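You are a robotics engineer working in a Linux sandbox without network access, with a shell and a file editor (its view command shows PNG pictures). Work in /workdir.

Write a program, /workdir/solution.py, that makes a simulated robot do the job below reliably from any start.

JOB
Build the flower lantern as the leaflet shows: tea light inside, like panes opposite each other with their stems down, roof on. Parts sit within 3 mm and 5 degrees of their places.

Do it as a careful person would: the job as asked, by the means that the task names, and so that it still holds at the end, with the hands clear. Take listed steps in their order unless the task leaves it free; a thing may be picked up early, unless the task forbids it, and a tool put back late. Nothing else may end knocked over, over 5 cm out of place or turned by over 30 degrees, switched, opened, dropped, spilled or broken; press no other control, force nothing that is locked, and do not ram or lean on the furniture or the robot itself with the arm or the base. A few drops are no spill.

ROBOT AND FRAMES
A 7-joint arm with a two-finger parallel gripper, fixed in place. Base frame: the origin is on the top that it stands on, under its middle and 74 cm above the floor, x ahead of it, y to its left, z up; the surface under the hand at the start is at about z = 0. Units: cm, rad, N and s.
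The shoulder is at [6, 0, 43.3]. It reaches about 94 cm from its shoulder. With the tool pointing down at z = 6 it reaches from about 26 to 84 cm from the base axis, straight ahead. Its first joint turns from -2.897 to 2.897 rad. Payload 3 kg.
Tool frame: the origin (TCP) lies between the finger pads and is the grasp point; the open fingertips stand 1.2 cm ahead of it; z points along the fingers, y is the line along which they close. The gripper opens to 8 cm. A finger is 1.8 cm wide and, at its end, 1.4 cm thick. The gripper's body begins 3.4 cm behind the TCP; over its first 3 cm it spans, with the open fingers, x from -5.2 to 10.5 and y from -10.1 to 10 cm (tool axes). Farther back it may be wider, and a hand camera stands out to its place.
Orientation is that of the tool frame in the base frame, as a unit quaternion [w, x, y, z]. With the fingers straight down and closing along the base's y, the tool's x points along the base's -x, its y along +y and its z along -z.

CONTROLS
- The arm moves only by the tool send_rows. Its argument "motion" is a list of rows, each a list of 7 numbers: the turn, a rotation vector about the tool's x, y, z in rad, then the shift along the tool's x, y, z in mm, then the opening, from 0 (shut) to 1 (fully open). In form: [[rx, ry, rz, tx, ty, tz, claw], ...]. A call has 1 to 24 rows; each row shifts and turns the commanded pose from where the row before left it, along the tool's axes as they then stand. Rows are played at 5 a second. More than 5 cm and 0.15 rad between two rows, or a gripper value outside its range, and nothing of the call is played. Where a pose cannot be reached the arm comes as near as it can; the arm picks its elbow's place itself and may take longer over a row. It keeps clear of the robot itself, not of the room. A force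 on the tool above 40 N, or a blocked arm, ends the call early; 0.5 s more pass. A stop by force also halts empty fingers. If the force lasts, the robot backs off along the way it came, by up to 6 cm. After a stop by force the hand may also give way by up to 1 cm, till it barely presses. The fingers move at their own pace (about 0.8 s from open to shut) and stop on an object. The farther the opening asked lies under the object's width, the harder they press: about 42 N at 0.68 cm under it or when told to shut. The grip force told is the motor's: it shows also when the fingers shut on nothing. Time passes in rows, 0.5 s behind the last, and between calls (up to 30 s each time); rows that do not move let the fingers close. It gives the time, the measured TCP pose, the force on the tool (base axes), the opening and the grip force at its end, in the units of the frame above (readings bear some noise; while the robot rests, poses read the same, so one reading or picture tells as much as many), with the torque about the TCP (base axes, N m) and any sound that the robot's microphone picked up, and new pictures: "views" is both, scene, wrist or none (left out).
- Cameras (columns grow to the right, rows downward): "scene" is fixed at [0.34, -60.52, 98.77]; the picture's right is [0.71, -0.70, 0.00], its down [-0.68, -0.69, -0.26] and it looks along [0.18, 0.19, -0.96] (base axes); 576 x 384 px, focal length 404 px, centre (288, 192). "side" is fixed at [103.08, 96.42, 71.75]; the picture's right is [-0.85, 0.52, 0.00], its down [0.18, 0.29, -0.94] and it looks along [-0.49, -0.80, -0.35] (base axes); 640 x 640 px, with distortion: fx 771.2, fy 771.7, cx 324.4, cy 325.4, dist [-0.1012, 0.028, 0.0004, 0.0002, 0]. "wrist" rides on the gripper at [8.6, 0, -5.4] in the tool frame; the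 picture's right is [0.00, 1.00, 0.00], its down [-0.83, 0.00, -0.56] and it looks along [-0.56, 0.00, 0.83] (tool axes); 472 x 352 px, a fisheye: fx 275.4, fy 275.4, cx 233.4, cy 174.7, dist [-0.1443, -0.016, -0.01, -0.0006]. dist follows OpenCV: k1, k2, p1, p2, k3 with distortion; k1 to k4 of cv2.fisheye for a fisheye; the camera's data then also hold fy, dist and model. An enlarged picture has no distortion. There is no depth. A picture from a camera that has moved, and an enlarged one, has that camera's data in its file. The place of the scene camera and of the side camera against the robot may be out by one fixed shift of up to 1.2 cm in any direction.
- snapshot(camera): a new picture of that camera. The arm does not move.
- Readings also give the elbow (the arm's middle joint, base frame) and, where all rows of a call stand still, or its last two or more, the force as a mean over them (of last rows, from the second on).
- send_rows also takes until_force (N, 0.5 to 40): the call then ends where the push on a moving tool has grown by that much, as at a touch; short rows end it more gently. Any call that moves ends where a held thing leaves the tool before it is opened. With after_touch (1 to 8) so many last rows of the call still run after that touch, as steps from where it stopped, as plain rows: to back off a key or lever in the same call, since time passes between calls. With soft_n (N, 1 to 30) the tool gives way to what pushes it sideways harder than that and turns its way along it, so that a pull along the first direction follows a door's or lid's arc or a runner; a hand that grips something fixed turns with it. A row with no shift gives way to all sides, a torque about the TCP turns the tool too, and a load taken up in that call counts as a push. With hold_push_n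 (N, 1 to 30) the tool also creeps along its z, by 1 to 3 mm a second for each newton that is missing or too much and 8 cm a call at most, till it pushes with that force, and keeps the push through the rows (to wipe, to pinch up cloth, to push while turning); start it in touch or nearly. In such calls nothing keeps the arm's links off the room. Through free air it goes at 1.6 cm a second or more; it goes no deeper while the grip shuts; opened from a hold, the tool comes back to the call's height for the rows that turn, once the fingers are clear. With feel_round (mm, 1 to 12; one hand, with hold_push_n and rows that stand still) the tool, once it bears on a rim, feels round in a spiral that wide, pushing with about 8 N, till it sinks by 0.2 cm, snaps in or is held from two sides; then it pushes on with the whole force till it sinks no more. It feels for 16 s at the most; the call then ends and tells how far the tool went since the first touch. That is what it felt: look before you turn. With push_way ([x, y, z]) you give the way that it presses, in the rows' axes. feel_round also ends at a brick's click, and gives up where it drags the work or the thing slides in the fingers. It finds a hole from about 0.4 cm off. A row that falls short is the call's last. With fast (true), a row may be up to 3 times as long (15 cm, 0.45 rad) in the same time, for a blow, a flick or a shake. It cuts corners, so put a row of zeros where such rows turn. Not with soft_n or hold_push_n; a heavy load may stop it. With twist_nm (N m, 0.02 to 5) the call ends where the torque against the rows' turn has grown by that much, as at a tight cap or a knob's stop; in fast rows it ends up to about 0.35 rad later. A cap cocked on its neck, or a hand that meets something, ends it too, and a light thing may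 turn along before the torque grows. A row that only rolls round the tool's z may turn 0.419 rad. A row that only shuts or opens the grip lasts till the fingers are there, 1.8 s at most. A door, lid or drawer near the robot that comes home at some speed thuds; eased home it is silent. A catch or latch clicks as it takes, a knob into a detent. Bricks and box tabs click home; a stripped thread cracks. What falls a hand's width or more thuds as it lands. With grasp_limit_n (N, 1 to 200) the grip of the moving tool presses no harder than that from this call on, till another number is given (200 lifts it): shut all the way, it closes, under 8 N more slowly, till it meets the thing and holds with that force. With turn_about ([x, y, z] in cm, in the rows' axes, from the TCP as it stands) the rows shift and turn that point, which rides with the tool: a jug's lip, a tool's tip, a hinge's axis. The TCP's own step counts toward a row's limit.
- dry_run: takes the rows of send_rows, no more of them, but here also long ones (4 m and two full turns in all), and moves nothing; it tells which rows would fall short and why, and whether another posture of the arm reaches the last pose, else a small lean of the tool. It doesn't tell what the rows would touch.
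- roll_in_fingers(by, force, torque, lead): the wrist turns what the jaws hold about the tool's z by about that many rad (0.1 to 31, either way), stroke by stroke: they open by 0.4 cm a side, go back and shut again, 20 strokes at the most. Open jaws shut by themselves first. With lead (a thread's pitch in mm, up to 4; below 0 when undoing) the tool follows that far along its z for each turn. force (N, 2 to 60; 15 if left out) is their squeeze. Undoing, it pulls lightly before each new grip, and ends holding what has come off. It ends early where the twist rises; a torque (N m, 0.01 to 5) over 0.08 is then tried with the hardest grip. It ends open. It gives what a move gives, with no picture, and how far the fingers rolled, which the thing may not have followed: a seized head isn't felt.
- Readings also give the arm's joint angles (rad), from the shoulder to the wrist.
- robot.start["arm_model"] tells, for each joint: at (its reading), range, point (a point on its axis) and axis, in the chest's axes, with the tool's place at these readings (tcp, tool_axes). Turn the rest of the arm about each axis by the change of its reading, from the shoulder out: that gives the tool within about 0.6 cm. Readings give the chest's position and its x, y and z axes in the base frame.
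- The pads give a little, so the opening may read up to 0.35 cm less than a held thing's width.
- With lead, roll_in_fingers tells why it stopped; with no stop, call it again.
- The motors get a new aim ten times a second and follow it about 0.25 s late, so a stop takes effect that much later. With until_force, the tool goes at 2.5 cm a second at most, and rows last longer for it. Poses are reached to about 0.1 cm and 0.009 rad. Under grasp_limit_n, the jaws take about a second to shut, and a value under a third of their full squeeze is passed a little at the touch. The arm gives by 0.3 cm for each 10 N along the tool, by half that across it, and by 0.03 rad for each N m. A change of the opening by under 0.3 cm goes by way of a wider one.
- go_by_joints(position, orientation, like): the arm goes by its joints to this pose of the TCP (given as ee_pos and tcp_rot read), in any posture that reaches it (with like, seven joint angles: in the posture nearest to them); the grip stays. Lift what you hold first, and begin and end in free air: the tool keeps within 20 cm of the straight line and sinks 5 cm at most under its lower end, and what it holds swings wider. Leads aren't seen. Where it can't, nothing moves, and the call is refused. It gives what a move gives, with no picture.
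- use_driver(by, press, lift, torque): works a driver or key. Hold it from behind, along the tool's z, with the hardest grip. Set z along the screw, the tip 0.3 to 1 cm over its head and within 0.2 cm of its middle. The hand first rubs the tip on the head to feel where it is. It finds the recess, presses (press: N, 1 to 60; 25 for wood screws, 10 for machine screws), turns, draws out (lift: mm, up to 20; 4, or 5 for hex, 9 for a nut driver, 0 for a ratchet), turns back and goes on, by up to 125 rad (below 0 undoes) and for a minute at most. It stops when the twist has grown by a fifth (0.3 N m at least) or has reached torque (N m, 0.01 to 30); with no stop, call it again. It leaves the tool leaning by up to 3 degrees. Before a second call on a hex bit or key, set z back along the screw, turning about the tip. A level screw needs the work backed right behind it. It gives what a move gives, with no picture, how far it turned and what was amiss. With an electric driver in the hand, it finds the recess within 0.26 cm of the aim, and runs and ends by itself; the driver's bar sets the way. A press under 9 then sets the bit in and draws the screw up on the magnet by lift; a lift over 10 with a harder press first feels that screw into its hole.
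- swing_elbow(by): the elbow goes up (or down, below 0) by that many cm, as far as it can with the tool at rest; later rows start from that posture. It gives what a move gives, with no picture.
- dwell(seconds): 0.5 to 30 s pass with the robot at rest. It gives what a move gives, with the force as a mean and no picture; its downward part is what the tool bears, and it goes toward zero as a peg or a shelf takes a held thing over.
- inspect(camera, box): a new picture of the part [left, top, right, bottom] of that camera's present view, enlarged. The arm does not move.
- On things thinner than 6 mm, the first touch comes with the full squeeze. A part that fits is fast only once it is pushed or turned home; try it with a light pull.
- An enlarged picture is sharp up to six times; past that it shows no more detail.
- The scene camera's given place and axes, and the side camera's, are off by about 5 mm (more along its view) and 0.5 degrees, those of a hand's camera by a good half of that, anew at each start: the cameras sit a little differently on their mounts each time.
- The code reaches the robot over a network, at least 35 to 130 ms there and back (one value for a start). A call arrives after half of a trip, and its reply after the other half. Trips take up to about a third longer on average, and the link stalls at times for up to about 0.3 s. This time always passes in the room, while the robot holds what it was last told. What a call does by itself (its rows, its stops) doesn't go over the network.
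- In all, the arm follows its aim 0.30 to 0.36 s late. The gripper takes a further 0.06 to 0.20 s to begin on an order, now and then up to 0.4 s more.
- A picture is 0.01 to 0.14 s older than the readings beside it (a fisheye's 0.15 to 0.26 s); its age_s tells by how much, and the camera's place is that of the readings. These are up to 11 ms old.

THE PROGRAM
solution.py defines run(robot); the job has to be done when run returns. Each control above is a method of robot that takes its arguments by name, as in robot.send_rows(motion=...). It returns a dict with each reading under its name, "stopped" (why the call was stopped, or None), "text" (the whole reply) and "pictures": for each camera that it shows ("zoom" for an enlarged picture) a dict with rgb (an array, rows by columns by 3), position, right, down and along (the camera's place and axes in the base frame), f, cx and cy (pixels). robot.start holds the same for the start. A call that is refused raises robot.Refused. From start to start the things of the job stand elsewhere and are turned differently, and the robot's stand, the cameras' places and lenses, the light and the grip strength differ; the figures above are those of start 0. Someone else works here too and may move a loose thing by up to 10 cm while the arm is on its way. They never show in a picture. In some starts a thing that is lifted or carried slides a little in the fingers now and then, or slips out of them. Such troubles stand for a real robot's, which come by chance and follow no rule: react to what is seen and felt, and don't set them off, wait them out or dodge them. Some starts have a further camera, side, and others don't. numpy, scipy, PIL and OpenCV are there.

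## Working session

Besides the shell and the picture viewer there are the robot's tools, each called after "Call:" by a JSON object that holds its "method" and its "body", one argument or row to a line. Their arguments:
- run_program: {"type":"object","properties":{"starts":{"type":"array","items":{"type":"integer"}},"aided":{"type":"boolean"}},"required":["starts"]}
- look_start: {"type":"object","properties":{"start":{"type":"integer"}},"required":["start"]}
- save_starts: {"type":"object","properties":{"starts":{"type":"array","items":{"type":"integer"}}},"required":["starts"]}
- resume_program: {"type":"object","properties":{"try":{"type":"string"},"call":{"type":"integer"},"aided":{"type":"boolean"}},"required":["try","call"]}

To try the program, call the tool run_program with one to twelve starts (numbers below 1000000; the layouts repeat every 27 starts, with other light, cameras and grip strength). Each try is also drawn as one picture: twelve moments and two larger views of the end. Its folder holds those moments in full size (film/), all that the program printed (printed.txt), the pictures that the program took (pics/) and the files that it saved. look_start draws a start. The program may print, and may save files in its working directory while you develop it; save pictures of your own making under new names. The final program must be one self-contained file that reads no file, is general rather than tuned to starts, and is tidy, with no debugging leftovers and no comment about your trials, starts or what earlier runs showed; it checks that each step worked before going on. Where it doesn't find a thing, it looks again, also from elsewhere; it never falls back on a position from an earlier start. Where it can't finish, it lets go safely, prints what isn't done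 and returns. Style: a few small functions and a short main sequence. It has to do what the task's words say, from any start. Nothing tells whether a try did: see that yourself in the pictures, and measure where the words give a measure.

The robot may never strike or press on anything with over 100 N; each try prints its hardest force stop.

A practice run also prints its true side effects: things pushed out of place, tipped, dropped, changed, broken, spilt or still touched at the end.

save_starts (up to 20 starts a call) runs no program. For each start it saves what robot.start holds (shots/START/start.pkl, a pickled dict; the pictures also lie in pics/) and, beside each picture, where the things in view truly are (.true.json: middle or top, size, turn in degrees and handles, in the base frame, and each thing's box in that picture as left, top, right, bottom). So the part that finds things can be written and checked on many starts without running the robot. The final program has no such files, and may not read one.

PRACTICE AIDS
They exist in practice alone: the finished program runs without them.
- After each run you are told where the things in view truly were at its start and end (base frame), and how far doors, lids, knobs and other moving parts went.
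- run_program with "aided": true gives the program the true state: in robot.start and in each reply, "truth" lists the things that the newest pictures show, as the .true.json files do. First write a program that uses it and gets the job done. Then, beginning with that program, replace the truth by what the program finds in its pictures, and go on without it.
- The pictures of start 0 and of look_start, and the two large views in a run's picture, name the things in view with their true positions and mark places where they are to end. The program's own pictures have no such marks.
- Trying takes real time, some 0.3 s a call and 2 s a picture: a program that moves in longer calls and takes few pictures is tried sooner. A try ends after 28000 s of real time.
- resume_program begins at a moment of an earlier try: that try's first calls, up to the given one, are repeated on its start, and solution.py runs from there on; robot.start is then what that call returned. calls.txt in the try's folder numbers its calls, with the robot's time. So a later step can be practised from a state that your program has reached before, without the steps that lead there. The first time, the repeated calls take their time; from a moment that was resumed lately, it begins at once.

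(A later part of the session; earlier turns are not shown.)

```bash
cd /workdir; ls; ls runs | tail -20; wc -l src/*.py dev/*.py; cat dev/mk.sh
```

```text
dev
log.txt
pics
runs
shots
solution.py
src
src_old
start0
013_start4
013_start5
014_start10
014_start13
014_start14
014_start21
014_start24
014_start4
015_start11
015_start12
015_start15
015_start16
015_start17
015_start18
015_start20
015_start3
015_start6
015_start7
015_start8
015_start9
   174 src/a_kin.py
   164 src/b_arm.py
   221 src/c_see.py
   169 src/d_kit.py
   232 src/e_bench.py
   200 src/f_job.py
     7 dev/draw.py
     6 dev/env.py
    41 dev/hooks.py
    17 dev/inhand.py
    28 dev/kin.py
    25 dev/lib.py
    13 dev/mont.py
    43 dev/mv.py
    30 dev/off.py
    15 dev/off2.py
     7 dev/only_survey.py
    16 dev/pic.py
    30 dev/spy.py
    16 dev/sum.py
    23 dev/t1.py
    25 dev/t10.py
     7 dev/t11.py
    28 dev/t12.py
    16 dev/t13.py
    14 dev/t14.py
    23 dev/t2.py
    13 dev/t3.py
    17 dev/t4.py
    43 dev/t5.py
     8 dev/t6.py
    13 dev/t7.py
    29 dev/t8.py
     6 dev/t9.py
    79 dev/x1.py
   199 dev/x2.py
    23 dev/x3.py
  2020 total
cd /workdir; cat src/[a-g]_*.py dev/spy.py dev/hooks.py > solution.py; python3 -c "import solution"
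```

```bash
cd /workdir; cat src/a_kin.py src/b_arm.py
```

```text
from dataclasses import dataclass
from functools import cached_property
from itertools import chain

import numpy as np
import cv2
from scipy.spatial.transform import Rotation

UP = np.array([0.0, 0.0, 1.0])
QUARTER = np.pi / 2


# ---------------------------------------------------------------- poses

def spin(axis, angle):
    """Rotation matrices about x (0), y (1) or z (2) for an array of angles."""
    angle = np.asarray(angle, float)
    i, j = (axis + 1) % 3, (axis + 2) % 3
    R = np.zeros(angle.shape + (3, 3))
    R[..., axis, axis] = 1
    R[..., i, i] = R[..., j, j] = np.cos(angle)
    R[..., j, i] = np.sin(angle)
    R[..., i, j] = -np.sin(angle)
    return R


def pose(x=0.0, y=0.0, z=0.0, yaw=0.0, R=None):
    T = np.eye(4)
    T[:3, :3] = spin(2, yaw) if R is None else R
    T[:3, 3] = x, y, z
    return T


def hand_down(x, y, z, yaw, lean=0.0):
    """Tool pose with the fingers down and the camera toward yaw; lean raises the camera's side."""
    return pose(x, y, z, R=spin(2, yaw) @ spin(0, np.pi) @ spin(1, lean))


def moved(T, x=0.0, y=0.0, z=0.0):
    return pose(x, y, z) @ T


def nudge(step):
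    """Small pose change from a shift and a rotation vector."""
    return pose(*step[:3], R=Rotation.from_rotvec(step[3:]).as_matrix())


def turn_of(R):
    return Rotation.from_matrix(R[:3, :3]).as_rotvec()


def carry(T, points):
    return np.asarray(points, float) @ T[:3, :3].T + T[:3, 3]


def yaw_of(T):
    return np.arctan2(T[1, 0], T[0, 0])


def wrap(angle, period=2 * np.pi):
    return (angle + period / 2) % period - period / 2


inv = np.linalg.inv


# ---------------------------------------------------------------- the arm's geometry

SHOULDER = np.array([6.0, 0.0, 43.3])
UPPER_ARM = np.array([8.25, 0.0, 31.6])
FOREARM = np.array([-8.25, 0.0, 38.4])
WRIST = np.array([-8.8, 0.0, 20.7])
LIMITS = np.array([[-2.86, 2.86], [-1.72, 1.72], [-2.86, 2.86], [0.55, 3.03],
                   [-2.86, 2.86], [-0.57, 3.12], [-3.64, 2.07]])


def link_frames(q):
    """Axes and origins of the seven links, for rows of joint angles."""
    R, p, frames = np.eye(3), np.broadcast_to(SHOULDER, (len(q), 3)), []
    for i, offset in enumerate((None, None, None, UPPER_ARM, FOREARM, None, WRIST)):
        if offset is not None:
            p = p + R @ offset
        R = R @ spin(1 if i % 2 else 2, q[:, i])
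        frames.append((R, p))
    return frames


def tool_at(q):
    R, p = link_frames(np.array([q]))[-1]
    return pose(*p[0], R=R[0])


def postures(T, roll=np.arange(-3.55, 2.0, 0.06)):
    """All joint solutions for a tool pose, one family member for each angle of the last joint."""
    R6 = T[:3, :3] @ spin(2, -roll)
    reach = T[:3, 3] - R6 @ WRIST - SHOULDER
    a, b = np.linalg.norm(UPPER_ARM), np.linalg.norm(FOREARM)
    found = []
    with np.errstate(invalid="ignore"):
        q4 = np.arccos(((reach ** 2).sum(1) - a * a - b * b) / (2 * a * b))
        q4 += np.arcsin(UPPER_ARM[0] / a) - np.arcsin(FOREARM[0] / b)
        v4 = spin(1, -q4) @ UPPER_ARM + FOREARM
        v6 = np.einsum("nji,nj->ni", R6, reach)
        for side in (1, -1):
            q6 = side * np.arccos(v4[:, 2] / np.hypot(v6[:, 0], v6[:, 2])) - np.arctan2(v6[:, 0], v6[:, 2])
            q6 = wrap(q6 - 1.3) + 1.3
            v5 = np.einsum("nij,nj->ni", spin(1, q6), v6)
            q5 = wrap(np.arctan2(0, v4[:, 0]) - np.arctan2(v5[:, 1], v5[:, 0]))
            R3 = R6 @ spin(1, -q6) @ spin(2, -q5) @ spin(1, -q4)
            for s in (1, -1):
                found.append(np.stack([np.arctan2(s * R3[:, 1, 2], s * R3[:, 0, 2]), s * np.arccos(R3[:, 2, 2]),
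                                       np.arctan2(s * R3[:, 2, 1], -s * R3[:, 2, 0]), q4, q5, q6, roll], 1))
    q = np.concatenate(found)
    return q[limit_margin(q) > 0]


def limit_margin(q):
    return np.minimum(q - LIMITS[:, 0], LIMITS[:, 1] - q).min(-1)


def balls(start, end, radius, n):
    return np.column_stack([np.linspace(start, end, n), np.full(n, radius)])


COLUMN = np.vstack([balls((6, 0, 16), (6, 0, 43), 6.2, 8), balls((-3, 0, 14), (5, 0, 12), 7.5, 3)])
LINK_BALLS = {1: balls((0, -6, 0), (0, 6, 0), 6.0, 3),
              2: balls((0, 0, 8), (0, 0, 24), 6.0, 4),
              3: np.vstack([balls((0, -6, 0), (0, 6, 0), 6.0, 3), balls((-8.25, 0, 8), (-8.25, 0, 17), 6.0, 3)]),
              4: np.vstack([balls((0, 8, -18), (0, 8, -6), 3.0, 4), balls((0, 6, 0), (0, 0, 0), 5.0, 3)]),
              5: balls((-8.8, 0, -4), (-8.8, 0, 8), 4.6, 4)}
HAND_BALLS = np.vstack([balls((x, -8.3, z), (x, 8.3, z), 1.9, 7) for x in (-1.3, 1.3) for z in (-5.3, -8.5)]
                       + [balls((-3.5, 0, -5.2), (-3.5, 0, -11), 1.8, 3), balls((3, 0, -10), (8, 0, -7.5), 1.5, 3),
                          balls((9.2, -1, -6.3), (9.2, 1, -6.3), 2.4, 2)])
SELF_GAP = 3.2  # the robot keeps this far from itself, as these spheres measure it


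def finger_balls(opening):
    return np.array([[0, s * (opening / 2 + out), z, r] for s in (1, -1) for out, z, r in ((0.7, 0.4, 0.9), (1.2, -2.0, 1.2))])


def arm_balls(q, riders=None):
    """Spheres (centre, radius) that cover each moving link; the riders go with the tool."""
    frames = link_frames(q)
    parts = dict(LINK_BALLS)
    parts[6] = HAND_BALLS if riders is None else np.vstack([HAND_BALLS, riders])
    return {i: (np.einsum("nij,kj->nki", frames[i][0], b[:, :3]) + frames[i][1][:, None], b[:, 3])
            for i, b in parts.items()}


def self_clearance(spheres):
    n = len(spheres[1][0])
    column = (np.broadcast_to(COLUMN[:, :3], (n, len(COLUMN), 3)), COLUMN[:, 3])
    gap = np.full(n, np.inf)
    for i, others in ((4, (column, spheres[1])), (5, (column, spheres[1], spheres[2])),
                      (6, (column, spheres[1], spheres[2], spheres[3]))):
        centres, radii = spheres[i]
        for c, r in others:
            d = np.linalg.norm(centres[:, :, None] - c[:, None], axis=-1) - radii[:, None] - r
            gap = np.minimum(gap, d.min((1, 2)))
    return gap


def box_clearance(centres, radii, boxes):
    """Least gap between rows of spheres and boxes given as (pose, half sizes)."""
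    gap = np.full(len(centres), np.inf)
    for T, half in boxes:
        d = np.abs((centres - T[:3, 3]) @ T[:3, :3]) - half
        d = np.linalg.norm(np.maximum(d, 0), axis=-1) + np.minimum(d.max(-1), 0)
        gap = np.minimum(gap, (d - radii).min(1))
    return gap


MOUNT = [(pose(-2.5, 4.2, 8.5), np.array([17.6, 16.9, 1.5])), (pose(-17, 17, 70), np.array([3.0, 3.0, 60.0])),
         (pose(0, 0, 3.5), np.array([9.5, 9.5, 3.5]))]


# ---------------------------------------------------------------- planning

class Trouble(Exception):
    """A step didn't work."""


def clearance(q, boxes, riders=None, links=(3, 4, 5, 6)):
    """Least gap (cm) of the arm to itself, its mount, the table and the boxes, for rows of joint angles."""
    spheres = arm_balls(q, riders)
    centres = np.concatenate([spheres[i][0] for i in links], 1)
    radii = np.concatenate([spheres[i][1] for i in links])
    room = np.minimum(box_clearance(centres, radii, MOUNT + boxes), (centres[..., 2] - radii).min(1))
    return np.minimum(self_clearance(spheres) - SELF_GAP, room)


def hand_gap(T, boxes, riders):
    """Least gap (cm) of the hand to the table, and of the hand and what rides with it to the boxes."""
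    spheres = np.vstack([HAND_BALLS, riders])
    centres = carry(T, spheres[:, :3])
    table = (centres[:, 2] - spheres[:, 3])[:len(HAND_BALLS)].min()
    return min(box_clearance(centres[None], spheres[:, 3], MOUNT + boxes)[0], table)


def best_posture(way, boxes, riders, near):
    """The posture for the first pose of a short way that leaves most room along it, with a score (-inf: none)."""
    gap = min(hand_gap(T, boxes, riders) for T in way)
    if gap < 0.4:
        return -np.inf, None
    first = q = postures(way[0])
    margin = np.full(len(q), np.inf)
    for T in way:
        options = postures(T)
        if not len(options) or not len(q):
            return -np.inf, None
        jumps = np.linalg.norm(q[:, None] - options, axis=-1)
        q = options[jumps.argmin(1)]
        free = np.minimum(limit_margin(options), clearance(options, boxes, links=(3, 4, 5)) / 12)[jumps.argmin(1)]
        margin = np.minimum(margin, np.where(jumps.min(1) < 0.7, free, -1))
    score = np.minimum(margin, 0.2) + 0.1 * np.minimum(margin, 0.6) + 0.04 * min(gap, 2.5)
    score -= 0.015 * np.linalg.norm(first - near, axis=1) + 0.02 * np.abs(first[:, 2])
    score[margin < 0.02] = -np.inf
    return score.max(), first[score.argmax()]


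def between(a, b, step=0.04):
    return np.linspace(a, b, int(np.abs(b - a).max() / step) + 2)


def raised(q, height):
    options = np.vstack([postures(moved(tool_at(q), z=height)), q + 9])
    return options[np.linalg.norm(options - q, axis=1).argmin()]


def path_length(path):
    q = np.vstack([between(a, b, 0.2) for a, b in zip(path, path[1:])])
    tips = link_frames(q)[-1][1]
    return np.linalg.norm(np.diff(tips, axis=0), axis=1).sum() + 5 * np.linalg.norm(np.diff(q, axis=0), axis=1).sum()


def joint_path(start, goal, boxes, riders, rng, gap=3.5):
    """Postures that lead to the goal along clear straight lines in joint space: over the top, else by RRT-connect."""
    ends = np.array([start, goal])
    end_gaps = np.minimum(clearance(ends, boxes, riders) - 0.4, gap)

    def clear(a, b):
        q = between(a, b)
        need = np.minimum((end_gaps + 3 * np.linalg.norm(q[:, None] - ends, axis=-1)).min(1), gap)
        return limit_margin(b) > -0.02 and all((clearance(q[k::3], boxes, riders) >= need[k::3]).all()
                                               for k in (1, 0, 2) if len(q) > k)

    def shorten(path):
        reach = next(j for j in range(len(path) - 1, 0, -1) if j == 1 or clear(path[0], path[j]))
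        return path[:1] + (shorten(path[reach:]) if reach < len(path) - 1 else path[-1:])

    def grow(tree, target, stride):
        branch = min(tree, key=lambda c: np.linalg.norm(c[-1] - target))
        q = branch[-1] + (target - branch[-1]) * min(1, stride / (np.linalg.norm(target - branch[-1]) + 1e-9))
        if clear(branch[-1], q):
            tree.append(branch + [q])
            return tree[-1]

    if clear(start, goal):
        return [goal]
    trees = [[[q]] + [[q, up] for up in (raised(q, h) for h in (4, 8, 13, 20)) if clear(q, up)] for q in ends]
    found = [a + b[::-1] for a in trees[0] for b in trees[1] if clear(a[-1], b[-1])]
    for n in range(0 if found else 2000):
        target = start + (goal - start) * rng.random() + rng.normal(0, 0.25 + n / 1500, 7)
        ours = grow(trees[n % 2], np.clip(target, LIMITS[:, 0] + 0.05, LIMITS[:, 1] - 0.05), rng.uniform(0.2, 1.5))
        theirs = ours and grow(trees[1 - n % 2], ours[-1], np.inf)
        if theirs:
            path = ours + theirs[-2::-1]
            found.append(shorten(path[::-1] if n % 2 else path))
        if len(found) >= 8 or found and n > 200:
            break
    if not found:
        raise Trouble("there is no clear path")
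    return min(found, key=path_length)[1:]


# ---------------------------------------------------------------- moving

class Arm:
    """The robot, with the pose that it was last told (aim) and the pose that it reads (at)."""

    def __init__(self, robot):
        self.robot, self.opening, self.rng = robot, 8.0, np.random.default_rng(0)
        self.read(robot.start)
        self.aim = self.at

    def read(self, reply):
        self.reply, self.q, self.width = reply, np.array(reply["joint angles"]), reply["width"]
        self.at = pose(*reply["ee_pos"], R=Rotation.from_quat(np.roll(reply["tcp_rot"], -1)).as_matrix())
        self.force = np.array(reply["contact_force"])
        return reply

    def send(self, rows, **options):
        """Play rows of (turn, shift in cm); tells whether they ran to their end."""
        for i in range(0, len(rows), 24):
            motion = [[*map(float, r[:3]), *map(float, 10 * r[3:]), self.opening / 8] for r in rows[i:i + 24]]
            reply = self.read(self.robot.send_rows(motion=motion, **options))
            if reply["stopped"] or "out of reach" in reply["text"]:
                self.aim = self.at
                return False
        return True

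    def line(self, T, step=2.0, rest=1, **options):
        """Go straight to a pose, by step cm a row; tells whether it got there without a stop."""
        turn, shift, R = turn_of(inv(self.aim) @ T), T[:3, 3] - self.aim[:3, 3], self.aim[:3, :3]
        n = int(max(np.linalg.norm(shift) / step, np.linalg.norm(turn) / 0.1)) + 1
        rows = [np.r_[turn / n, shift / n @ R @ Rotation.from_rotvec(turn * i / n).as_matrix()] for i in range(n)]
        self.aim = T
        return self.send(rows + [np.zeros(6)] * rest, **options)

    def rest(self):
        self.read(self.robot.dwell(seconds=0.5))

    def grip(self, opening):
        self.opening = opening
        self.send([np.zeros(6)] * (1 if opening else 3))
        return self.width

    def by_joints(self, q):
        """Go by the joints to a posture; a refused move is made in two halves."""
        T = tool_at(q)
        turn = np.roll(Rotation.from_matrix(T[:3, :3]).as_quat(), 1)
        try:
            self.read(self.robot.go_by_joints(position=T[:3, 3].tolist(), orientation=turn.tolist(), like=q.tolist()))
        except self.robot.Refused:
            if np.abs(q - self.q).max() < 0.3:
                raise Trouble("the arm finds no way there")
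            self.by_joints((self.q + q) / 2)
            return self.by_joints(q)
        self.aim = T
        if self.reply["stopped"]:
            self.aim = self.at
            raise Trouble("the arm was stopped on its way")

    def travel(self, goal, boxes, riders):
        """Go to a posture on a clear path."""
        for q in joint_path(self.q, goal, boxes, riders, self.rng):
            for via in between(self.q, q, 1.2)[1:]:
                self.by_joints(via)
```

```bash
cd /workdir; cat src/c_see.py src/d_kit.py
```

```text
# ---------------------------------------------------------------- pictures

class View:
    """A picture with its lens and the pose (camera) of the camera that took it."""

    def __init__(self, picture, camera=None):
        self.picture, self.f = picture, picture["f"]
        axes = np.column_stack([picture["right"], picture["down"], picture["along"]])
        given = pose(*picture["position"], R=Rotation.from_matrix(axes).as_matrix())
        self.camera = given if camera is None else camera
        self.rgb = np.asarray(picture["rgb"], np.float32)
        self.size = np.array(self.rgb.shape[1::-1])
        self.smooth = cv2.GaussianBlur(np.sqrt(self.rgb + 8), (0, 0), 0.8)

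    def project(self, points):
        """Pixels of points in the base frame; those out of the lens's sight come out far off the picture."""
        p = self.picture
        x, y, z = np.moveaxis(carry(inv(self.camera), points), -1, 0)
        radius = np.hypot(x, y) + 1e-9
        angle = np.arctan2(radius, z)
        k = p.get("dist", np.zeros(5))
        if p.get("model") == "fisheye":
            bent, widest = angle * np.polyval([*k[3::-1], 1], angle ** 2), 1.15
        else:
            r = np.tan(np.minimum(angle, 1.4))
            bent, widest = r * np.polyval([k[4], k[1], k[0], 1], r ** 2), 1.3
        scale = np.where(angle < widest, bent, 50.0) / radius
        return np.stack([p["f"] * x * scale + p["cx"], p.get("fy", p["f"]) * y * scale + p["cy"]], -1)

    def shows(self, pixels, border=2):
        return ((pixels > border) & (pixels < self.size - border)).all(-1)

    def sample(self, image, pixels):
        flat = (pixels - 0.5).astype(np.float32).reshape(-1, 2)
        rows = -(-len(flat) // 1000)
        padded = np.resize(flat, (rows, 1000, 2))
        values = cv2.remap(image, padded, None, cv2.INTER_LINEAR, borderMode=cv2.BORDER_REPLICATE)
        return values.reshape(rows * 1000, -1)[:len(flat)].reshape(pixels.shape[:-1] + image.shape[2:])

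    @cached_property
    def tones(self):
        """For each pixel: brightness, red over green and green over blue against the table's white, and roughness."""
        log = np.log(cv2.GaussianBlur(self.rgb, (0, 0), 0.7) + 6)
        tones = np.dstack([log.mean(2), log[..., 0] - log[..., 1], log[..., 1] - log[..., 2]])
        grey = tones[(np.abs(tones[..., 1:]) < 0.15).all(2) & (tones[..., 0] > 3)]
        white = np.median(grey[grey[:, 0] >= np.median(grey[:, 0])], 0) if len(grey) else 0
        slope = np.hypot(*np.gradient(cv2.GaussianBlur(tones[..., 0], (0, 0), 0.7)))
        return np.dstack([tones - white, slope / (slope + 0.015)]).astype(np.float32)


# ---------------------------------------------------------------- rough search by colour

# Each tone's middle and spread in the four measures of View.tones.
TONES = {"pale": ((0.0, 0.0, 0.0, 0), (0.6, 0.07, 0.09, 9)), "bare": ((0.0, 0.0, 0.0, 0), (0.8, 0.06, 0.07, 0.55)),
         "rim": ((-0.15, 0.01, 0.02, 0.8), (0.6, 0.06, 0.08, 0.35)), "flame": ((-0.2, 0.06, 0.2, 0), (0.5, 0.08, 0.14, 9)),
         "slate": ((-0.95, -0.05, -0.07, 0), (0.55, 0.08, 0.08, 9)), "ink": ((-1.2, 0.0, 0.0, 0), (0.6, 0.1, 0.1, 9)),
         "wood": ((-0.55, 0.18, 0.29, 0), (0.8, 0.12, 0.15, 9)), "copper": ((-0.7, 0.48, 0.5, 0), (0.9, 0.2, 0.3, 9)),
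         "green": ((-0.9, -0.12, 0.3, 0), (1.2, 0.16, 0.25, 9)), "pink": ((-0.8, 0.45, -0.03, 0), (1.2, 0.35, 0.15, 9))}
CELL = 0.5
GROUND = np.stack(np.meshgrid(np.arange(-40, 105, CELL), np.arange(-100, 100, CELL), [0.0], indexing="ij"), -1)[:, :, 0]


def likeness(tones, name):
    middle, spread = np.float32(TONES[name])
    return np.exp(-(((tones - middle) / spread) ** 2).sum(-1))


def spot_scores(view, spots, yaws):
    """How well a pattern of coloured spots matches the picture, for each yaw and each place on the table."""
    scores = np.ones((len(yaws),) + GROUND.shape[:2], np.float32)
    for name, points in spots.items():
        layers, image = {}, likeness(view.tones, name)
        for z in set(points[:, 2]):
            pixels = view.project(GROUND + z * UP)
            layers[z] = np.where(view.shows(pixels), view.sample(image, pixels), np.float32(0.15))
        for score, yaw in zip(scores, yaws):
            shifts = np.rint(carry(pose(yaw=yaw), points)[:, :2] / -CELL).astype(int)
            score *= sum(np.roll(layers[z], s, (0, 1)) for s, z in zip(shifts, points[:, 2])) / len(points)
    return scores.reshape(len(yaws), -1)


def likely_places(view, kind, taken, count=4):
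    """The poses on the table, outside the boxes that are taken, at which a kind's colours match the picture best."""
    yaws, points = np.arange(0, 2 * np.pi / kind.turns - 0.01, 0.1), GROUND.reshape(-1, 3)
    scores = spot_scores(view, kind.spots, yaws)
    best = scores.max(0) * (box_clearance(points[:, None] + UP, 0, taken) > 0.7 * min(kind.half[:2]))
    for _ in range(count):
        i = best.argmax()
        yield pose(*points[i], yaws[scores[:, i].argmax()])
        best[np.linalg.norm(points - points[i], axis=1) < 5] = 0


# ---------------------------------------------------------------- shapes and their edges

def rectangle(a, b, z, x=0.0, y=0.0):
    return np.array([[x + a, y + b, z], [x - a, y + b, z], [x - a, y - b, z], [x + a, y - b, z]])


def circle(radius, z, n=36):
    t = np.arange(n) * 2 * np.pi / n
    return np.column_stack([radius * np.cos(t), radius * np.sin(t), np.full(n, z)])


def loop(corners):
    return list(zip(corners, np.roll(corners, -1, 0)))


def prism(low, high):
    return loop(low) + loop(high) + list(zip(low, high))


def solid(low, high):
    """Outward planes (normal, distance) of the convex body between two outlines, drawn in a little."""
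    normals = np.vstack([np.cross(np.roll(low, -1, 0) - low, high - low), -UP, UP])
    normals /= np.linalg.norm(normals, axis=1)[:, None]
    return normals, (normals * np.vstack([low, low[0], high[0]])).sum(1) - 0.03


def hidden(eye, points, solids):
    """Which points lie behind or in one of the convex solids, as seen from the eye."""
    out = np.zeros(len(points), bool)
    for normals, distances in solids:
        rate, gap = (points - eye) @ normals.T, distances - normals @ eye
        t = gap / np.where(np.abs(rate) < 1e-9, 1e-9, rate)
        out |= np.maximum(np.where(rate <= -1e-9, t, 0).max(1), 0) < np.minimum(np.where(rate > -1e-9, t, 1).min(1), 1)
    return out


class Shape:
    """Points along a part's edges, with their directions, and the solids that it is made of."""

    def __init__(self, edges, solids, spacing=0.25):
        points, along = [], []
        for a, b in edges:
            length = np.linalg.norm(b - a)
            n = max(1, int(length / spacing))
            points.append(a + (b - a) * (np.arange(n)[:, None] + 1) / (n + 1))
            along.append(np.tile((b - a) / length, (n, 1)))
        self.points, self.along, self.solids = np.vstack(points), np.vstack(along), solids

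    def joined(self, other):
        self.points, self.along = np.vstack([self.points, other.points]), np.vstack([self.along, other.along])
        self.solids = self.solids + other.solids
        return self


def in_sight(view, points, others):
    """Which points the picture shows, past the other (shape, pose) pairs."""
    seen = view.shows(view.project(points), 3)
    for shape, T in others:
        seen &= ~hidden(carry(inv(T), view.camera[:3, 3]), carry(inv(T), points), shape.solids)
    return seen


def edges_in_sight(view, shapes, others):
    """Of these (shape, pose) pairs, the edge points that the picture shows, and their directions."""
    points = np.vstack([carry(T, shape.points) for shape, T in shapes])
    along = np.vstack([shape.along @ T[:3, :3].T for shape, T in shapes])
    seen = in_sight(view, points, shapes + others)
    return points[seen], along[seen]


def across(view, points, along):
    """The pixels of edge points, and the picture's directions along and across their edges."""
    pixels = view.project(points)
    tangent = view.project(points + 0.05 * along) - pixels
    tangent /= np.linalg.norm(tangent, axis=-1, keepdims=True) + 1e-6
    return pixels, tangent, tangent[..., ::-1] * [1, -1]


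def clearest(view, points, along, moves):
    """Which of many moves lays some edge points on the picture's clearest edges."""
    if not len(points):
        return 0
    stride, turns = len(points) // 160 + 1, moves[:, :3, :3].transpose(0, 2, 1)
    pixels, _, normal = across(view, points[::stride] @ turns + moves[:, None, :3, 3], along[::stride] @ turns)
    contrast = ((view.sample(view.smooth, pixels + normal) - view.sample(view.smooth, pixels - normal)) ** 2).sum(-1)
    return (contrast / (contrast + 0.6)).sum(1).argmax()


def match_edges(view, points, along, reach):
    """For each edge point, the nearest clear edge of the picture within reach (pixels): place, normal, strength."""
    pixels, tangent, normal = across(view, points, along)
    steps = np.arange(-2 * reach - 1, 2 * reach + 2) / 2
    strip = sum(view.sample(view.smooth, (pixels + s * tangent)[:, None] + steps[:, None] * normal[:, None])
                for s in (-1.5, 0, 1.5)) / 3
    contrast, offsets = np.linalg.norm(strip[:, 2:] - strip[:, :-2], axis=-1), steps[2:-2]
    left, mid, right = contrast[:, :-2], contrast[:, 1:-1], contrast[:, 2:]
    strength = np.where((mid >= left) & (mid > right), mid ** 2 / (mid ** 2 + 0.2 ** 2), 0)
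    rows, best = np.arange(len(points)), (strength * np.exp(-(offsets / reach) ** 2)).argmax(1)
    a, b, c = left[rows, best], mid[rows, best], right[rows, best]
    offset = offsets[best] + 0.25 * np.clip((c - a) / np.maximum(2 * b - a - c, 1e-6), -1, 1)
    return pixels + offset[:, None] * normal, normal, strength[rows, best]


def fit(shots, spread, reaches):
    """Finds the numbers, each within about its spread of 0, with which edges come to lie on the pictures' edges.

    A shot is (view, edge points, their directions, move), where move(numbers) tells how the points move.
    Gives the numbers and the share of the points that found their edge."""
    spread, x = np.asarray(spread, float), np.zeros(len(spread))
    if min(len(points) for _, points, _, _ in shots) < 15:
        return x, 0.0
    for reach in reaches:
        matches = [match_edges(view, carry(move(x), points), along @ move(x)[:3, :3].T, reach)
                   for view, points, along, move in shots]
        target, normal, strength = map(np.concatenate, zip(*matches))

        def misses(numbers):
            pixels = np.vstack([view.project(carry(move(numbers), points)) for view, points, _, move in shots])
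            return ((pixels - target) * normal).sum(1)

        miss, step = misses(x), np.zeros(len(x))
        slope = np.column_stack([(misses(x + 1e-3 * s) - miss) / 1e-3 for s in np.diag(spread)])
        for scale in (1, 0.5, 0.25, 0.25):
            weight = 0.1 * strength / (1 + ((miss + slope @ step) / (scale * reach)) ** 2) ** 2
            step = -np.linalg.solve(slope.T * weight @ slope + np.eye(len(x)), slope.T * weight @ miss + x / spread)
        x = x + step * spread
    return x, float(np.mean(strength * (np.abs(miss + slope @ step) < 1.2)))


# ---------------------------------------------------------------- the kit (cm; each frame is under its part's middle)

DECK, PITCH, SOCKET_FLOOR, POST_LENGTH, PANE_HEIGHT = 2.6, 4.2, 0.95, 12.3, 10.5
EAVES = SOCKET_FLOOR + POST_LENGTH
BOARD = pose(0, -9.65, 0, R=spin(0, np.pi / 3))  # the leaflet's face


def block(a, b, top, bottom=0.0):
    return rectangle(a, b, bottom), rectangle(a, b, top)


def block_shape(a, b, top):
    return Shape(prism(*block(a, b, top)), [solid(*block(a, b, top))])


def base_shape():
    edges = prism(*block(6.8, 6.8, DECK)) + loop(circle(2.28, 3.1)) + loop(circle(1.96, 3.1))
    for x, y, _ in rectangle(PITCH, PITCH, 0):
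        edges += loop(rectangle(0.925, 0.925, DECK - 0.1, x, y))
    return Shape(edges, [solid(*block(6.8, 6.8, DECK - 0.1))])


def light_shape():
    low, high = circle(1.89, 0, 60), circle(1.88, 1.81, 60)
    return Shape(loop(low) + loop(high), [solid(low[::3], high[::3]), solid(circle(0.4, 1.8, 8), circle(0.3, 3.8, 8))])


def post_shape():
    """A square post with a groove in its +x face and one in its +y face."""
    h, g, d = 0.89, 0.25, 0.48
    outline = [(h, h), (g, h), (g, d), (-g, d), (-g, h), (-h, h), (-h, -h), (h, -h), (h, -g), (d, -g), (d, g), (h, g)]
    low, high = (np.column_stack([outline, np.full(12, z)]) for z in (0.0, POST_LENGTH))
    ribs = Shape([(a, b) for a, b in zip(low, high) if np.abs(a).max() == h], [], 0.4)
    return Shape(loop(low) + loop(high), [solid(*block(h, h, POST_LENGTH))], 0.08).joined(ribs)


def pane_shape():
    """The short edges at a pane's corners count much: seen edge-on, they alone tell how it has slid."""
    low, high = block(3.65, 0.2, PANE_HEIGHT)
    rims = loop(low) + loop(high)
    seams = loop(rectangle(3.25, 0.2, PANE_HEIGHT))[1::2]
    return Shape(rims[::2] + list(zip(low, high)), [solid(low, high)]).joined(Shape(rims[1::2] + seams, [], 0.025))


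def roof_shape():
    frame, hood = block(5.87, 5.87, 1.58), (rectangle(4.68, 4.68, 1.58), rectangle(1.29, 1.29, 3.07))
    knob = circle(1.25, 3.1, 12), circle(1.25, 5.6, 12)
    return Shape(prism(*frame) + prism(*hood), [solid(*frame), solid(*hood), solid(*knob)])


def leaflet_shape():
    edges = loop(rectangle(21, 15, 0, 0, 15)) + loop(rectangle(4.5, 4.5, 0, 15.1, 6.4))
    edges += [((u, 0.7, 0), (u, 27, 0)) for u in (-10.05, 0, 10.05)] + [((-20, v, 0), (20, v, 0)) for v in (13.9, 27)]
    return Shape([carry(BOARD, edge) for edge in edges], [], 0.6)


def hand_shape(width):
    fingers = [solid(rectangle(1.0, 1.6, -3.4, 0, s * (width / 2 + 1.6)), rectangle(1.0, 0.8, 1.3, 0, s * (width / 2 + 0.75)))
               for s in (1, -1)]
    return Shape([(np.zeros(3), UP)], fingers + [solid(*block(2.0, 10, -3.9, -12))])


def fringe(a, b, z, n=3):
    return np.vstack([np.linspace(p, q, n, endpoint=False) for p, q in loop(rectangle(a, b, z))])


def printed(*places):
    return carry(BOARD, [(u, v, 0) for u, v in places])


def top_grips(yaws, *styles):
    """Grips from above for each (height, lean, how far the TCP stays short), with costs: deep and upright is best."""
    lowest = min(style[0] for style in styles)
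    return [(hand_down(0, 0, height, k * 2 * np.pi / yaws, s * lean) @ pose(z=-short), 0.25 * lean + 0.1 * (height - lowest))
            for k in range(yaws) for height, lean, short in styles for s in ((1, -1) if lean else (1,))]


@dataclass(eq=False)
class Kind:
    """A sort of thing: its edges, the box round it, how often it repeats in a turn, its colours, its grips."""
    name: str
    shape: Shape
    half: tuple
    turns: int
    spots: dict = None
    width: float = 0.0
    grips: list = None
    plain: float = 0.5  # the share of its edges that a picture must show
    vivid: float = 0.25  # and how well its colours must match when it is searched for

    def spheres(self):
        """Spheres that cover it, in its own frame."""
        grid = [np.linspace(-h, h, int(h / 0.7) + 1) for h in np.maximum(np.array(self.half) - 0.6, 0)]
        centres = np.stack(np.meshgrid(*grid), -1).reshape(-1, 3) + self.half[2] * UP
        return np.column_stack([centres, np.full(len(centres), 1.0)])


BASE = Kind("base", base_shape(), (6.8, 6.8, 1.55), 4,
            {"slate": np.vstack([fringe(6, 6, DECK), circle(3.1, DECK, 4)]), "pale": fringe(8.2, 8.2, 1.3, 4)}, plain=0.58)
HOLDER = Kind("post holder", block_shape(5.6, 5.6, 3.0), (5.6, 5.6, 1.5), 4,
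              {"wood": np.vstack([fringe(4.8, 4.8, 3), circle(1.5, 3, 4)]), "pale": fringe(7.2, 7.2, 1.5, 4)}, plain=0.53)
RACK = Kind("pane rack", block_shape(5.0, 8.5, 3.0), (5.0, 8.5, 1.5), 2,
            {"wood": fringe(4.4, 7.8, 3, 5), "pale": fringe(6.6, 10.1, 1.5, 4)}, plain=0.57, vivid=0.4)
LEAFLET = Kind("leaflet", leaflet_shape(), (21, 9.65, 13.25), 1, {
    "copper": printed((-5, 9), (3.7, 9), (6.5, 9), (13, 4), (17.2, 4), (13, 9), (17.2, 9)),
    "ink": printed((-17.5, 19), (-15, 19), (-12.5, 19), (10.9, 4), (19.3, 4), (10.9, 9), (19.3, 9)),
    "pale": printed(*[(u, v) for u in (-9.3, -0.7) for v in (4, 9)], *[(u, 15) for u in (-19, -11, -1, 1, 11, 19)])},
    plain=0.5, vivid=0.04)
LIGHT = Kind("tea light", light_shape(), (1.9, 1.9, 1.9), 80,
             {"flame": np.array([2.4 * UP]), "rim": circle(1.9, 1.2, 12), "bare": circle(3.8, 0.5, 12)},
             3.75, top_grips(48, *[(1.45, lean, 0.4 + 0.65 * lean) for lean in (0, 0.3, 0.55, 0.7, 0.8, 0.9)]), plain=0.45)
POST = Kind("post", post_shape(), (0.9, 0.9, POST_LENGTH / 2), 1, None, 1.8,
            top_grips(4, *[(POST_LENGTH - depth, lean, 0) for depth in (2.1, 1.2) for lean in (0, 0.17, 0.33)]))
FERN, DAISY = (Kind(name, pane_shape(), (3.65, 0.2, PANE_HEIGHT / 2), 2, None, 0.4,
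                    top_grips(2, (PANE_HEIGHT - 2, 0, 0), *[(PANE_HEIGHT - 1.1, lean, 0) for lean in (0, 0.2)]))
               for name in ("fern pane", "daisy pane"))
ROOF = Kind("roof", roof_shape(), (5.9, 5.9, 2.8), 4,
            {"copper": np.vstack([circle(3, 2, 8), rectangle(3.9, 3.9, 2)]), "wood": fringe(5.3, 5.3, 1.6),
             "pale": fringe(7.2, 7.2, 1, 4)}, 2.5, top_grips(12, (4.55, 0, 0), (4.7, 0.2, 0), (4.8, 0.4, 0)), plain=0.56, vivid=0.2)

HOLES = [pose(x, y, 1.0) for x, y, _ in rectangle(3, 3, 0)]
SLOTS = [pose(0, y, 0.8) for y in (-6.6, -2.2, 2.2, 6.6)]
SIDES = [pose(yaw=k * QUARTER) for k in range(4)]


@dataclass(eq=False)
class Seat:
    """Where a part goes: poses in the base's frame that are all alike, and how deep it sinks in."""
    poses: list
    depth: float


RING = Seat([pose(z=DECK, yaw=k * np.pi / 6) for k in range(12)], 0.5)
SOCKETS = [Seat([side @ pose(-PITCH, -PITCH, SOCKET_FLOOR)], DECK - SOCKET_FLOOR) for side in SIDES]
GROOVES = [Seat([side @ pose(0, -PITCH, DECK, flip) for flip in (0, np.pi)], EAVES - DECK) for side in SIDES]
TOP = Seat([side @ pose(z=EAVES - 0.97) for side in SIDES], 0.97)


class Thing:
    """One thing at its place, with the parts that stand in it."""

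    def __init__(self, kind, place=np.eye(4), parts=()):
        self.kind, self.place, self.parts = kind, place, list(parts)

    def family(self):
        return [self] + self.parts

    def move(self, move):
        for thing in self.family():
            thing.place = move @ thing.place

    def shapes(self):
        return [(thing.kind.shape, thing.place) for thing in self.family()]

    def outline(self):
        return np.vstack([carry(T, shape.points) for shape, T in self.shapes()])

    def middle(self):
        return carry(self.place, self.kind.half[2] * UP)

    def boxes(self):
        if self.kind is LEAFLET:
            return [(self.place @ BOARD @ pose(0, 15.2, -1.5), (21.5, 15.7, 2.0)),
                    (self.place @ pose(0, 4, 9), (21, 5.7, 9))]
        if self.kind is ROOF:
            return [(self.place @ pose(z=1.1), (5.9, 5.9, 1.1)), (self.place @ pose(z=2.8), (1.5, 1.5, 2.8))]
        return [(self.place @ pose(z=self.kind.half[2]), self.kind.half)]
```

```bash
cd /workdir; cat src/e_bench.py
```

```text
# ---------------------------------------------------------------- seeing what is where

CROWDED = (pose(z=13.5), (200, 200, 13.5))  # the space in which things may stand
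FLAT = (0.4, 0.4, 0, 0, 0, 0.04)  # how far a fit may shift and turn a thing, along and about its x, y and z
LOOSE = (0.2, 0.2, 0.2, 0.02, 0.02, 0.04)
STAY = [np.eye(4)]
AROUND = [pose(x, y) for x, y in ((0, 0), (0.5, 0), (-0.5, 0), (0, 0.5), (0, -0.5))]
NEARBY = np.array([pose(x, y, 0, yaw) for x in np.linspace(-3, 3, 21) for y in np.linspace(-3, 3, 21)
                   for yaw in np.linspace(-0.16, 0.16, 9)])
CLOSE_BY = np.array([pose(x, y, 0, yaw) for x in np.linspace(-1.2, 1.2, 31) for y in np.linspace(-1.2, 1.2, 31)
                     for yaw in np.linspace(-0.04, 0.04, 5)])
TOUR = [(0, 42), (0, 60), (0.55, 52), (-0.55, 52), (0.9, 36), (-0.9, 36), (1.2, 55), (-1.2, 55), (0.25, 34), (-0.25, 34),
        (1.8, 42), (-1.8, 42)]  # where to look from: bearing and distance from the shoulder


def azimuth(point):
    return np.arctan2(point[1], point[0] - SHOULDER[0])


def lookout(angle, radius):
    return np.array([SHOULDER[0] + radius * np.cos(angle), radius * np.sin(angle), 0])


class Bench:
    """The things on the table as they were last seen, and the ways to look at them."""

    def __init__(self, robot):
        self.robot, self.arm, self.lens = robot, Arm(robot), robot.start["pictures"]["wrist"]
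        self.mount = inv(self.arm.at) @ View(self.lens).camera
        self.base, self.leaflet = Thing(BASE), Thing(LEAFLET)
        self.holder = Thing(HOLDER, parts=[Thing(POST, hole) for hole in HOLES])
        self.rack = Thing(RACK, parts=[Thing(FERN, slot) for slot in SLOTS])
        self.missing = [self.leaflet, self.base, self.rack, self.holder, Thing(ROOF), Thing(LIGHT)]
        self.found, self.held, self.in_hand, self.bearing = [], None, None, azimuth(self.arm.at[:, 3])

    def things(self):
        return [thing for whole in self.found for thing in whole.family()]

    def loose(self, *kinds):
        return [t for t in self.things() if t.kind in kinds and t not in self.base.parts]

    def take_away(self, part):
        for group in [self.found] + [whole.parts for whole in self.found]:
            if part in group:
                group.remove(part)

    def boxes(self, skip=None):
        return [box for t in self.things() if t is not skip for box in t.boxes()]

    def riders(self):
        """Spheres round the fingers and what they hold."""
        if self.held is None:
            return finger_balls(self.arm.opening)
        spheres = self.held.kind.spheres()
        spheres[:, :3] = carry(self.in_hand, spheres[:, :3])
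        return np.vstack([finger_balls(self.arm.width), spheres])

    def hiders(self, thing):
        """The shapes that may stand between the camera and a thing."""
        shapes = [(t.kind.shape, t.place) for t in self.things() if t not in thing.family()]
        if self.held not in (None, thing):
            shapes.append((self.held.kind.shape, self.arm.at @ self.in_hand))
        return shapes + [(hand_shape(self.arm.width), self.arm.at)]

    def view_from(self, point, distance, yaws, leans=(0, 0.3, -0.3), boxes=None):
        """Brings the hand's camera to a distance from a point, with the handiest of these yaws and leans."""
        boxes, riders, options = boxes or self.boxes(), self.riders(), []
        for yaw in yaws:
            for lean in leans:
                T = hand_down(0, 0, 0, yaw, lean)
                T[:3, 3] = point - carry(T @ self.mount, [0, -0.1 * distance, distance])
                if hand_gap(T, boxes, riders) > 2:
                    score, q = best_posture([T], boxes, riders, self.arm.q)
                    options.append((score - 0.1 * abs(lean - leans[0]), q))
        score, q = max(options, key=lambda o: o[0], default=(-np.inf, None))
        if score == -np.inf:
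            if distance > 55:
                raise Trouble("there is no place to look from")
            return self.view_from(point, distance + 6, yaws, leans, boxes)
        self.arm.travel(q, boxes, riders)
        self.arm.rest()

    def picture(self, *things):
        """A new picture of the hand's camera, enlarged on the things if they are small in it."""
        wide = View(self.lens, self.arm.at @ self.mount)
        surroundings = [t.middle() + circle(5.5, 0, 12) @ wide.camera[:3, :3].T for t in things]
        pixels = wide.project(np.vstack([np.zeros((0, 3))] + surroundings + [t.outline() for t in things]))
        pixels = pixels[wide.shows(pixels, -50)]
        if len(pixels) and np.ptp(pixels, axis=0).max() < 320:
            box = np.r_[np.clip(pixels.min(0) - 14, 0, wide.size - 60), np.clip(pixels.max(0) + 14, 60, wide.size)]
            reply = self.robot.inspect(camera="wrist", box=box.astype(int).tolist())
            return View(reply["pictures"]["zoom"], wide.camera)
        return View(self.robot.snapshot(camera="wrist")["pictures"]["wrist"], wide.camera)

    def search(self, thing, view, moves, pivot):
        """Of many moves about a pivot, the one after which a thing's edges show best in a picture."""
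        edges = edges_in_sight(view, thing.shapes(), self.hiders(thing))
        return moves[clearest(view, *edges, pivot @ moves @ inv(pivot))]

    def locate(self, thing, view, spread, guesses=STAY, pivot=None, reaches=(12, 8, 5, 3, 2, 2)):
        """Fits a thing's edges to a picture, from each guessed move about the pivot.

        Tells whether it is plainly there, and then moves it to where it is seen."""
        hiders, pivot = self.hiders(thing), thing.place if pivot is None else pivot
        free = np.eye(6)[np.flatnonzero(spread)]

        def fit_from(guess):
            first = pivot @ guess @ inv(pivot)

            def move(x):
                return pivot @ guess @ nudge(x @ free) @ inv(pivot @ guess)

            edges = edges_in_sight(view, [(shape, first @ T) for shape, T in thing.shapes()], hiders)
            x, share = fit([(view, *edges, move)], free @ spread, reaches)
            return share, move(x) @ first

        thing.share, move = max(map(fit_from, guesses), key=lambda result: result[0])
        if thing.share >= thing.kind.plain:
            thing.move(move)
        return thing.share >= thing.kind.plain

    def in_view(self, thing, view):
        return in_sight(view, thing.outline(), self.hiders(thing)).mean() > 0.65

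    def colour_match(self, thing, view):
        """How well the picture shows a thing's colours where it is thought to be (0 to 1)."""
        hiders, match = thing.shapes() + self.hiders(thing), []
        for name, points in thing.kind.spots.items():
            points = carry(thing.place, points)
            points = points[in_sight(view, points, hiders)]
            match += [likeness(view.sample(view.tones, view.project(points)), name).mean()] if len(points) else []
        return min(match, default=0)

    def confirm(self, thing, rough, wide):
        """Whether a wide and an enlarged picture show a thing's colours and edges near this rough place."""
        before = thing.place
        turn = wrap(yaw_of(rough) - yaw_of(before), 2 * np.pi / thing.kind.turns)
        thing.move(pose(*rough[:3, 3], yaw_of(before) + turn) @ inv(before))
        if (self.in_view(thing, wide)
                and self.locate(thing, wide, FLAT, [self.search(thing, wide, NEARBY, rough)], rough, (4, 3, 2, 2))
                and self.in_view(thing, wide) and self.colour_match(thing, wide) > thing.kind.vivid
                and self.locate(thing, self.picture(thing), FLAT)):
            return True
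        thing.move(before @ inv(thing.place))
        return False

    def survey(self):
        """Finds the things anew from high above, and looks from further places while some are missing."""
        known, boxes = list(self.found), self.boxes() or [CROWDED]
        self.found = [t for t in known if t is self.leaflet]
        self.missing = [t for t in known if t is not self.leaflet] + self.missing
        lookouts = [lookout(self.bearing + turn + self.arm.rng.uniform(-0.1, 0.1), radius) for turn, radius in TOUR]
        for spot in (p for p in lookouts if abs(azimuth(p)) < 2.1):
            self.view_from(spot, 50, azimuth(spot) + np.arange(-2, 3) * 0.6, (0.6,), boxes)
            wide, boxes = self.picture(), [CROWDED]
            for thing in list(self.missing):
                last_place = [thing.place] * (thing in known)
                if any(self.confirm(thing, place, wide)
                       for place in chain(last_place, likely_places(wide, thing.kind, self.boxes() + MOUNT[2:]))):
                    self.missing.remove(thing)
                    self.found.append(thing)
            if not self.missing:
                break
        if self.base in self.missing:
            raise Trouble("the base isn't to be seen")
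        self.bearing = azimuth(np.mean([t.middle() for t in self.found], 0))

    def calibrate(self):
        """Measures how the camera sits on the hand, and the base's place, from three sides of the base."""
        base, shots, first = self.base, [], yaw_of(self.arm.at)

        def shift(x):
            return base.place @ pose(x[6], x[7], 0, x[8]) @ inv(base.place)

        for k in range(3):
            self.view_from(base.middle(), 22, first + k * 2.1 + np.array([0, 0.35, -0.35]))
            view = self.picture(base)
            shots.append((view, *edges_in_sight(view, base.shapes(), self.hiders(base)),
                          lambda x, camera=view.camera: camera @ inv(camera @ nudge(x[:6])) @ shift(x)))
        x, share = fit(shots, [0.3] * 3 + [0.006] * 3 + [0.3, 0.3, 0.03], (20, 16, 12, 8, 5, 3, 2, 2))
        if share < 0.7:
            raise Trouble("the base isn't where it was")
        self.mount = self.mount @ nudge(x[:6])
        base.move(shift(x))

    def read_flower(self, pane, view):
        """Tells a fern pane from a daisy pane by the colours on its face; False if the picture leaves it open."""
        points = carry(pane.place, [(x, 0, z) for x in np.linspace(-2.6, 2.6, 14) for z in np.linspace(1, 9.6, 22)])
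        points = points[in_sight(view, points, self.hiders(pane))]
        if len(points) < 60 or abs((inv(pane.place) @ view.camera)[1, 3]) < 4:
            return False
        tones = view.sample(view.tones, view.project(points))
        green, pink = likeness(tones, "green").mean(), likeness(tones, "pink").mean()
        pane.kind = FERN if green > pink else DAISY
        return max(green, pink) > 1.6 * min(green, pink)

    def read_grooves(self, post, view):
        """Turns a post's frame to its grooves, which show as notches in its top; False if the picture leaves it open."""
        patch, notches = rectangle(0.09, 0.12, POST_LENGTH, 0.68), []
        for side in SIDES:
            points = carry(post.place @ side, [patch + [0, y, 0] for y in (0, -0.56, 0.56)])
            if not in_sight(view, points.reshape(-1, 3), self.hiders(post)).all():
                return False
            middle, *corners = view.sample(view.smooth, view.project(points))
            notches.append(min(np.linalg.norm(middle - corner.mean(0), axis=1).mean() for corner in corners))
        pairs = np.minimum(notches, np.roll(notches, -1))
        post.place = post.place @ SIDES[pairs.argmax()]
        return pairs.max() > 0.2 + 1.5 * np.roll(notches, -pairs.argmax())[2:].max()

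    def take_stock(self, store):
        """Looks closely at the posts' holder or the panes' rack: what stands in it, and how it is turned."""
        kinds, stands = ((POST,), HOLES) if store is self.holder else ((FERN, DAISY), SLOTS)
        read = self.read_grooves if store is self.holder else self.read_flower
        yaws = yaw_of(store.place) + np.pi / 6 * np.array([2, 3, 4, 8, 9, 10] + [0, 6] * (store is self.holder))
        taken, unseen = sum(t.kind in kinds for t in self.base.parts + [self.held] if t), []
        for look in range(3 if store in self.found and taken < 4 else 0):
            self.view_from(store.middle() + 6 * UP, 28, yaws)
            view = self.picture(store)
            yaws = [y for y in yaws if abs(wrap(y - yaw_of(self.arm.at))) > 1] or yaws
            if look == 0:
                if not self.locate(store, view, FLAT, AROUND):
                    raise Trouble(f"the {store.kind.name} isn't where it was")
                store.parts = [Thing(kinds[0], store.place @ stand) for stand in stands]
                unseen = list(store.parts)
            for part in list(unseen):
                if self.locate(part, view, (0.15, 0.15, 0, 0, 0, 0.02)) and read(part, view):
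                    unseen.remove(part)
            if len(unseen) <= taken:
                break
        store.parts = [part for part in store.parts if part not in unseen]
```

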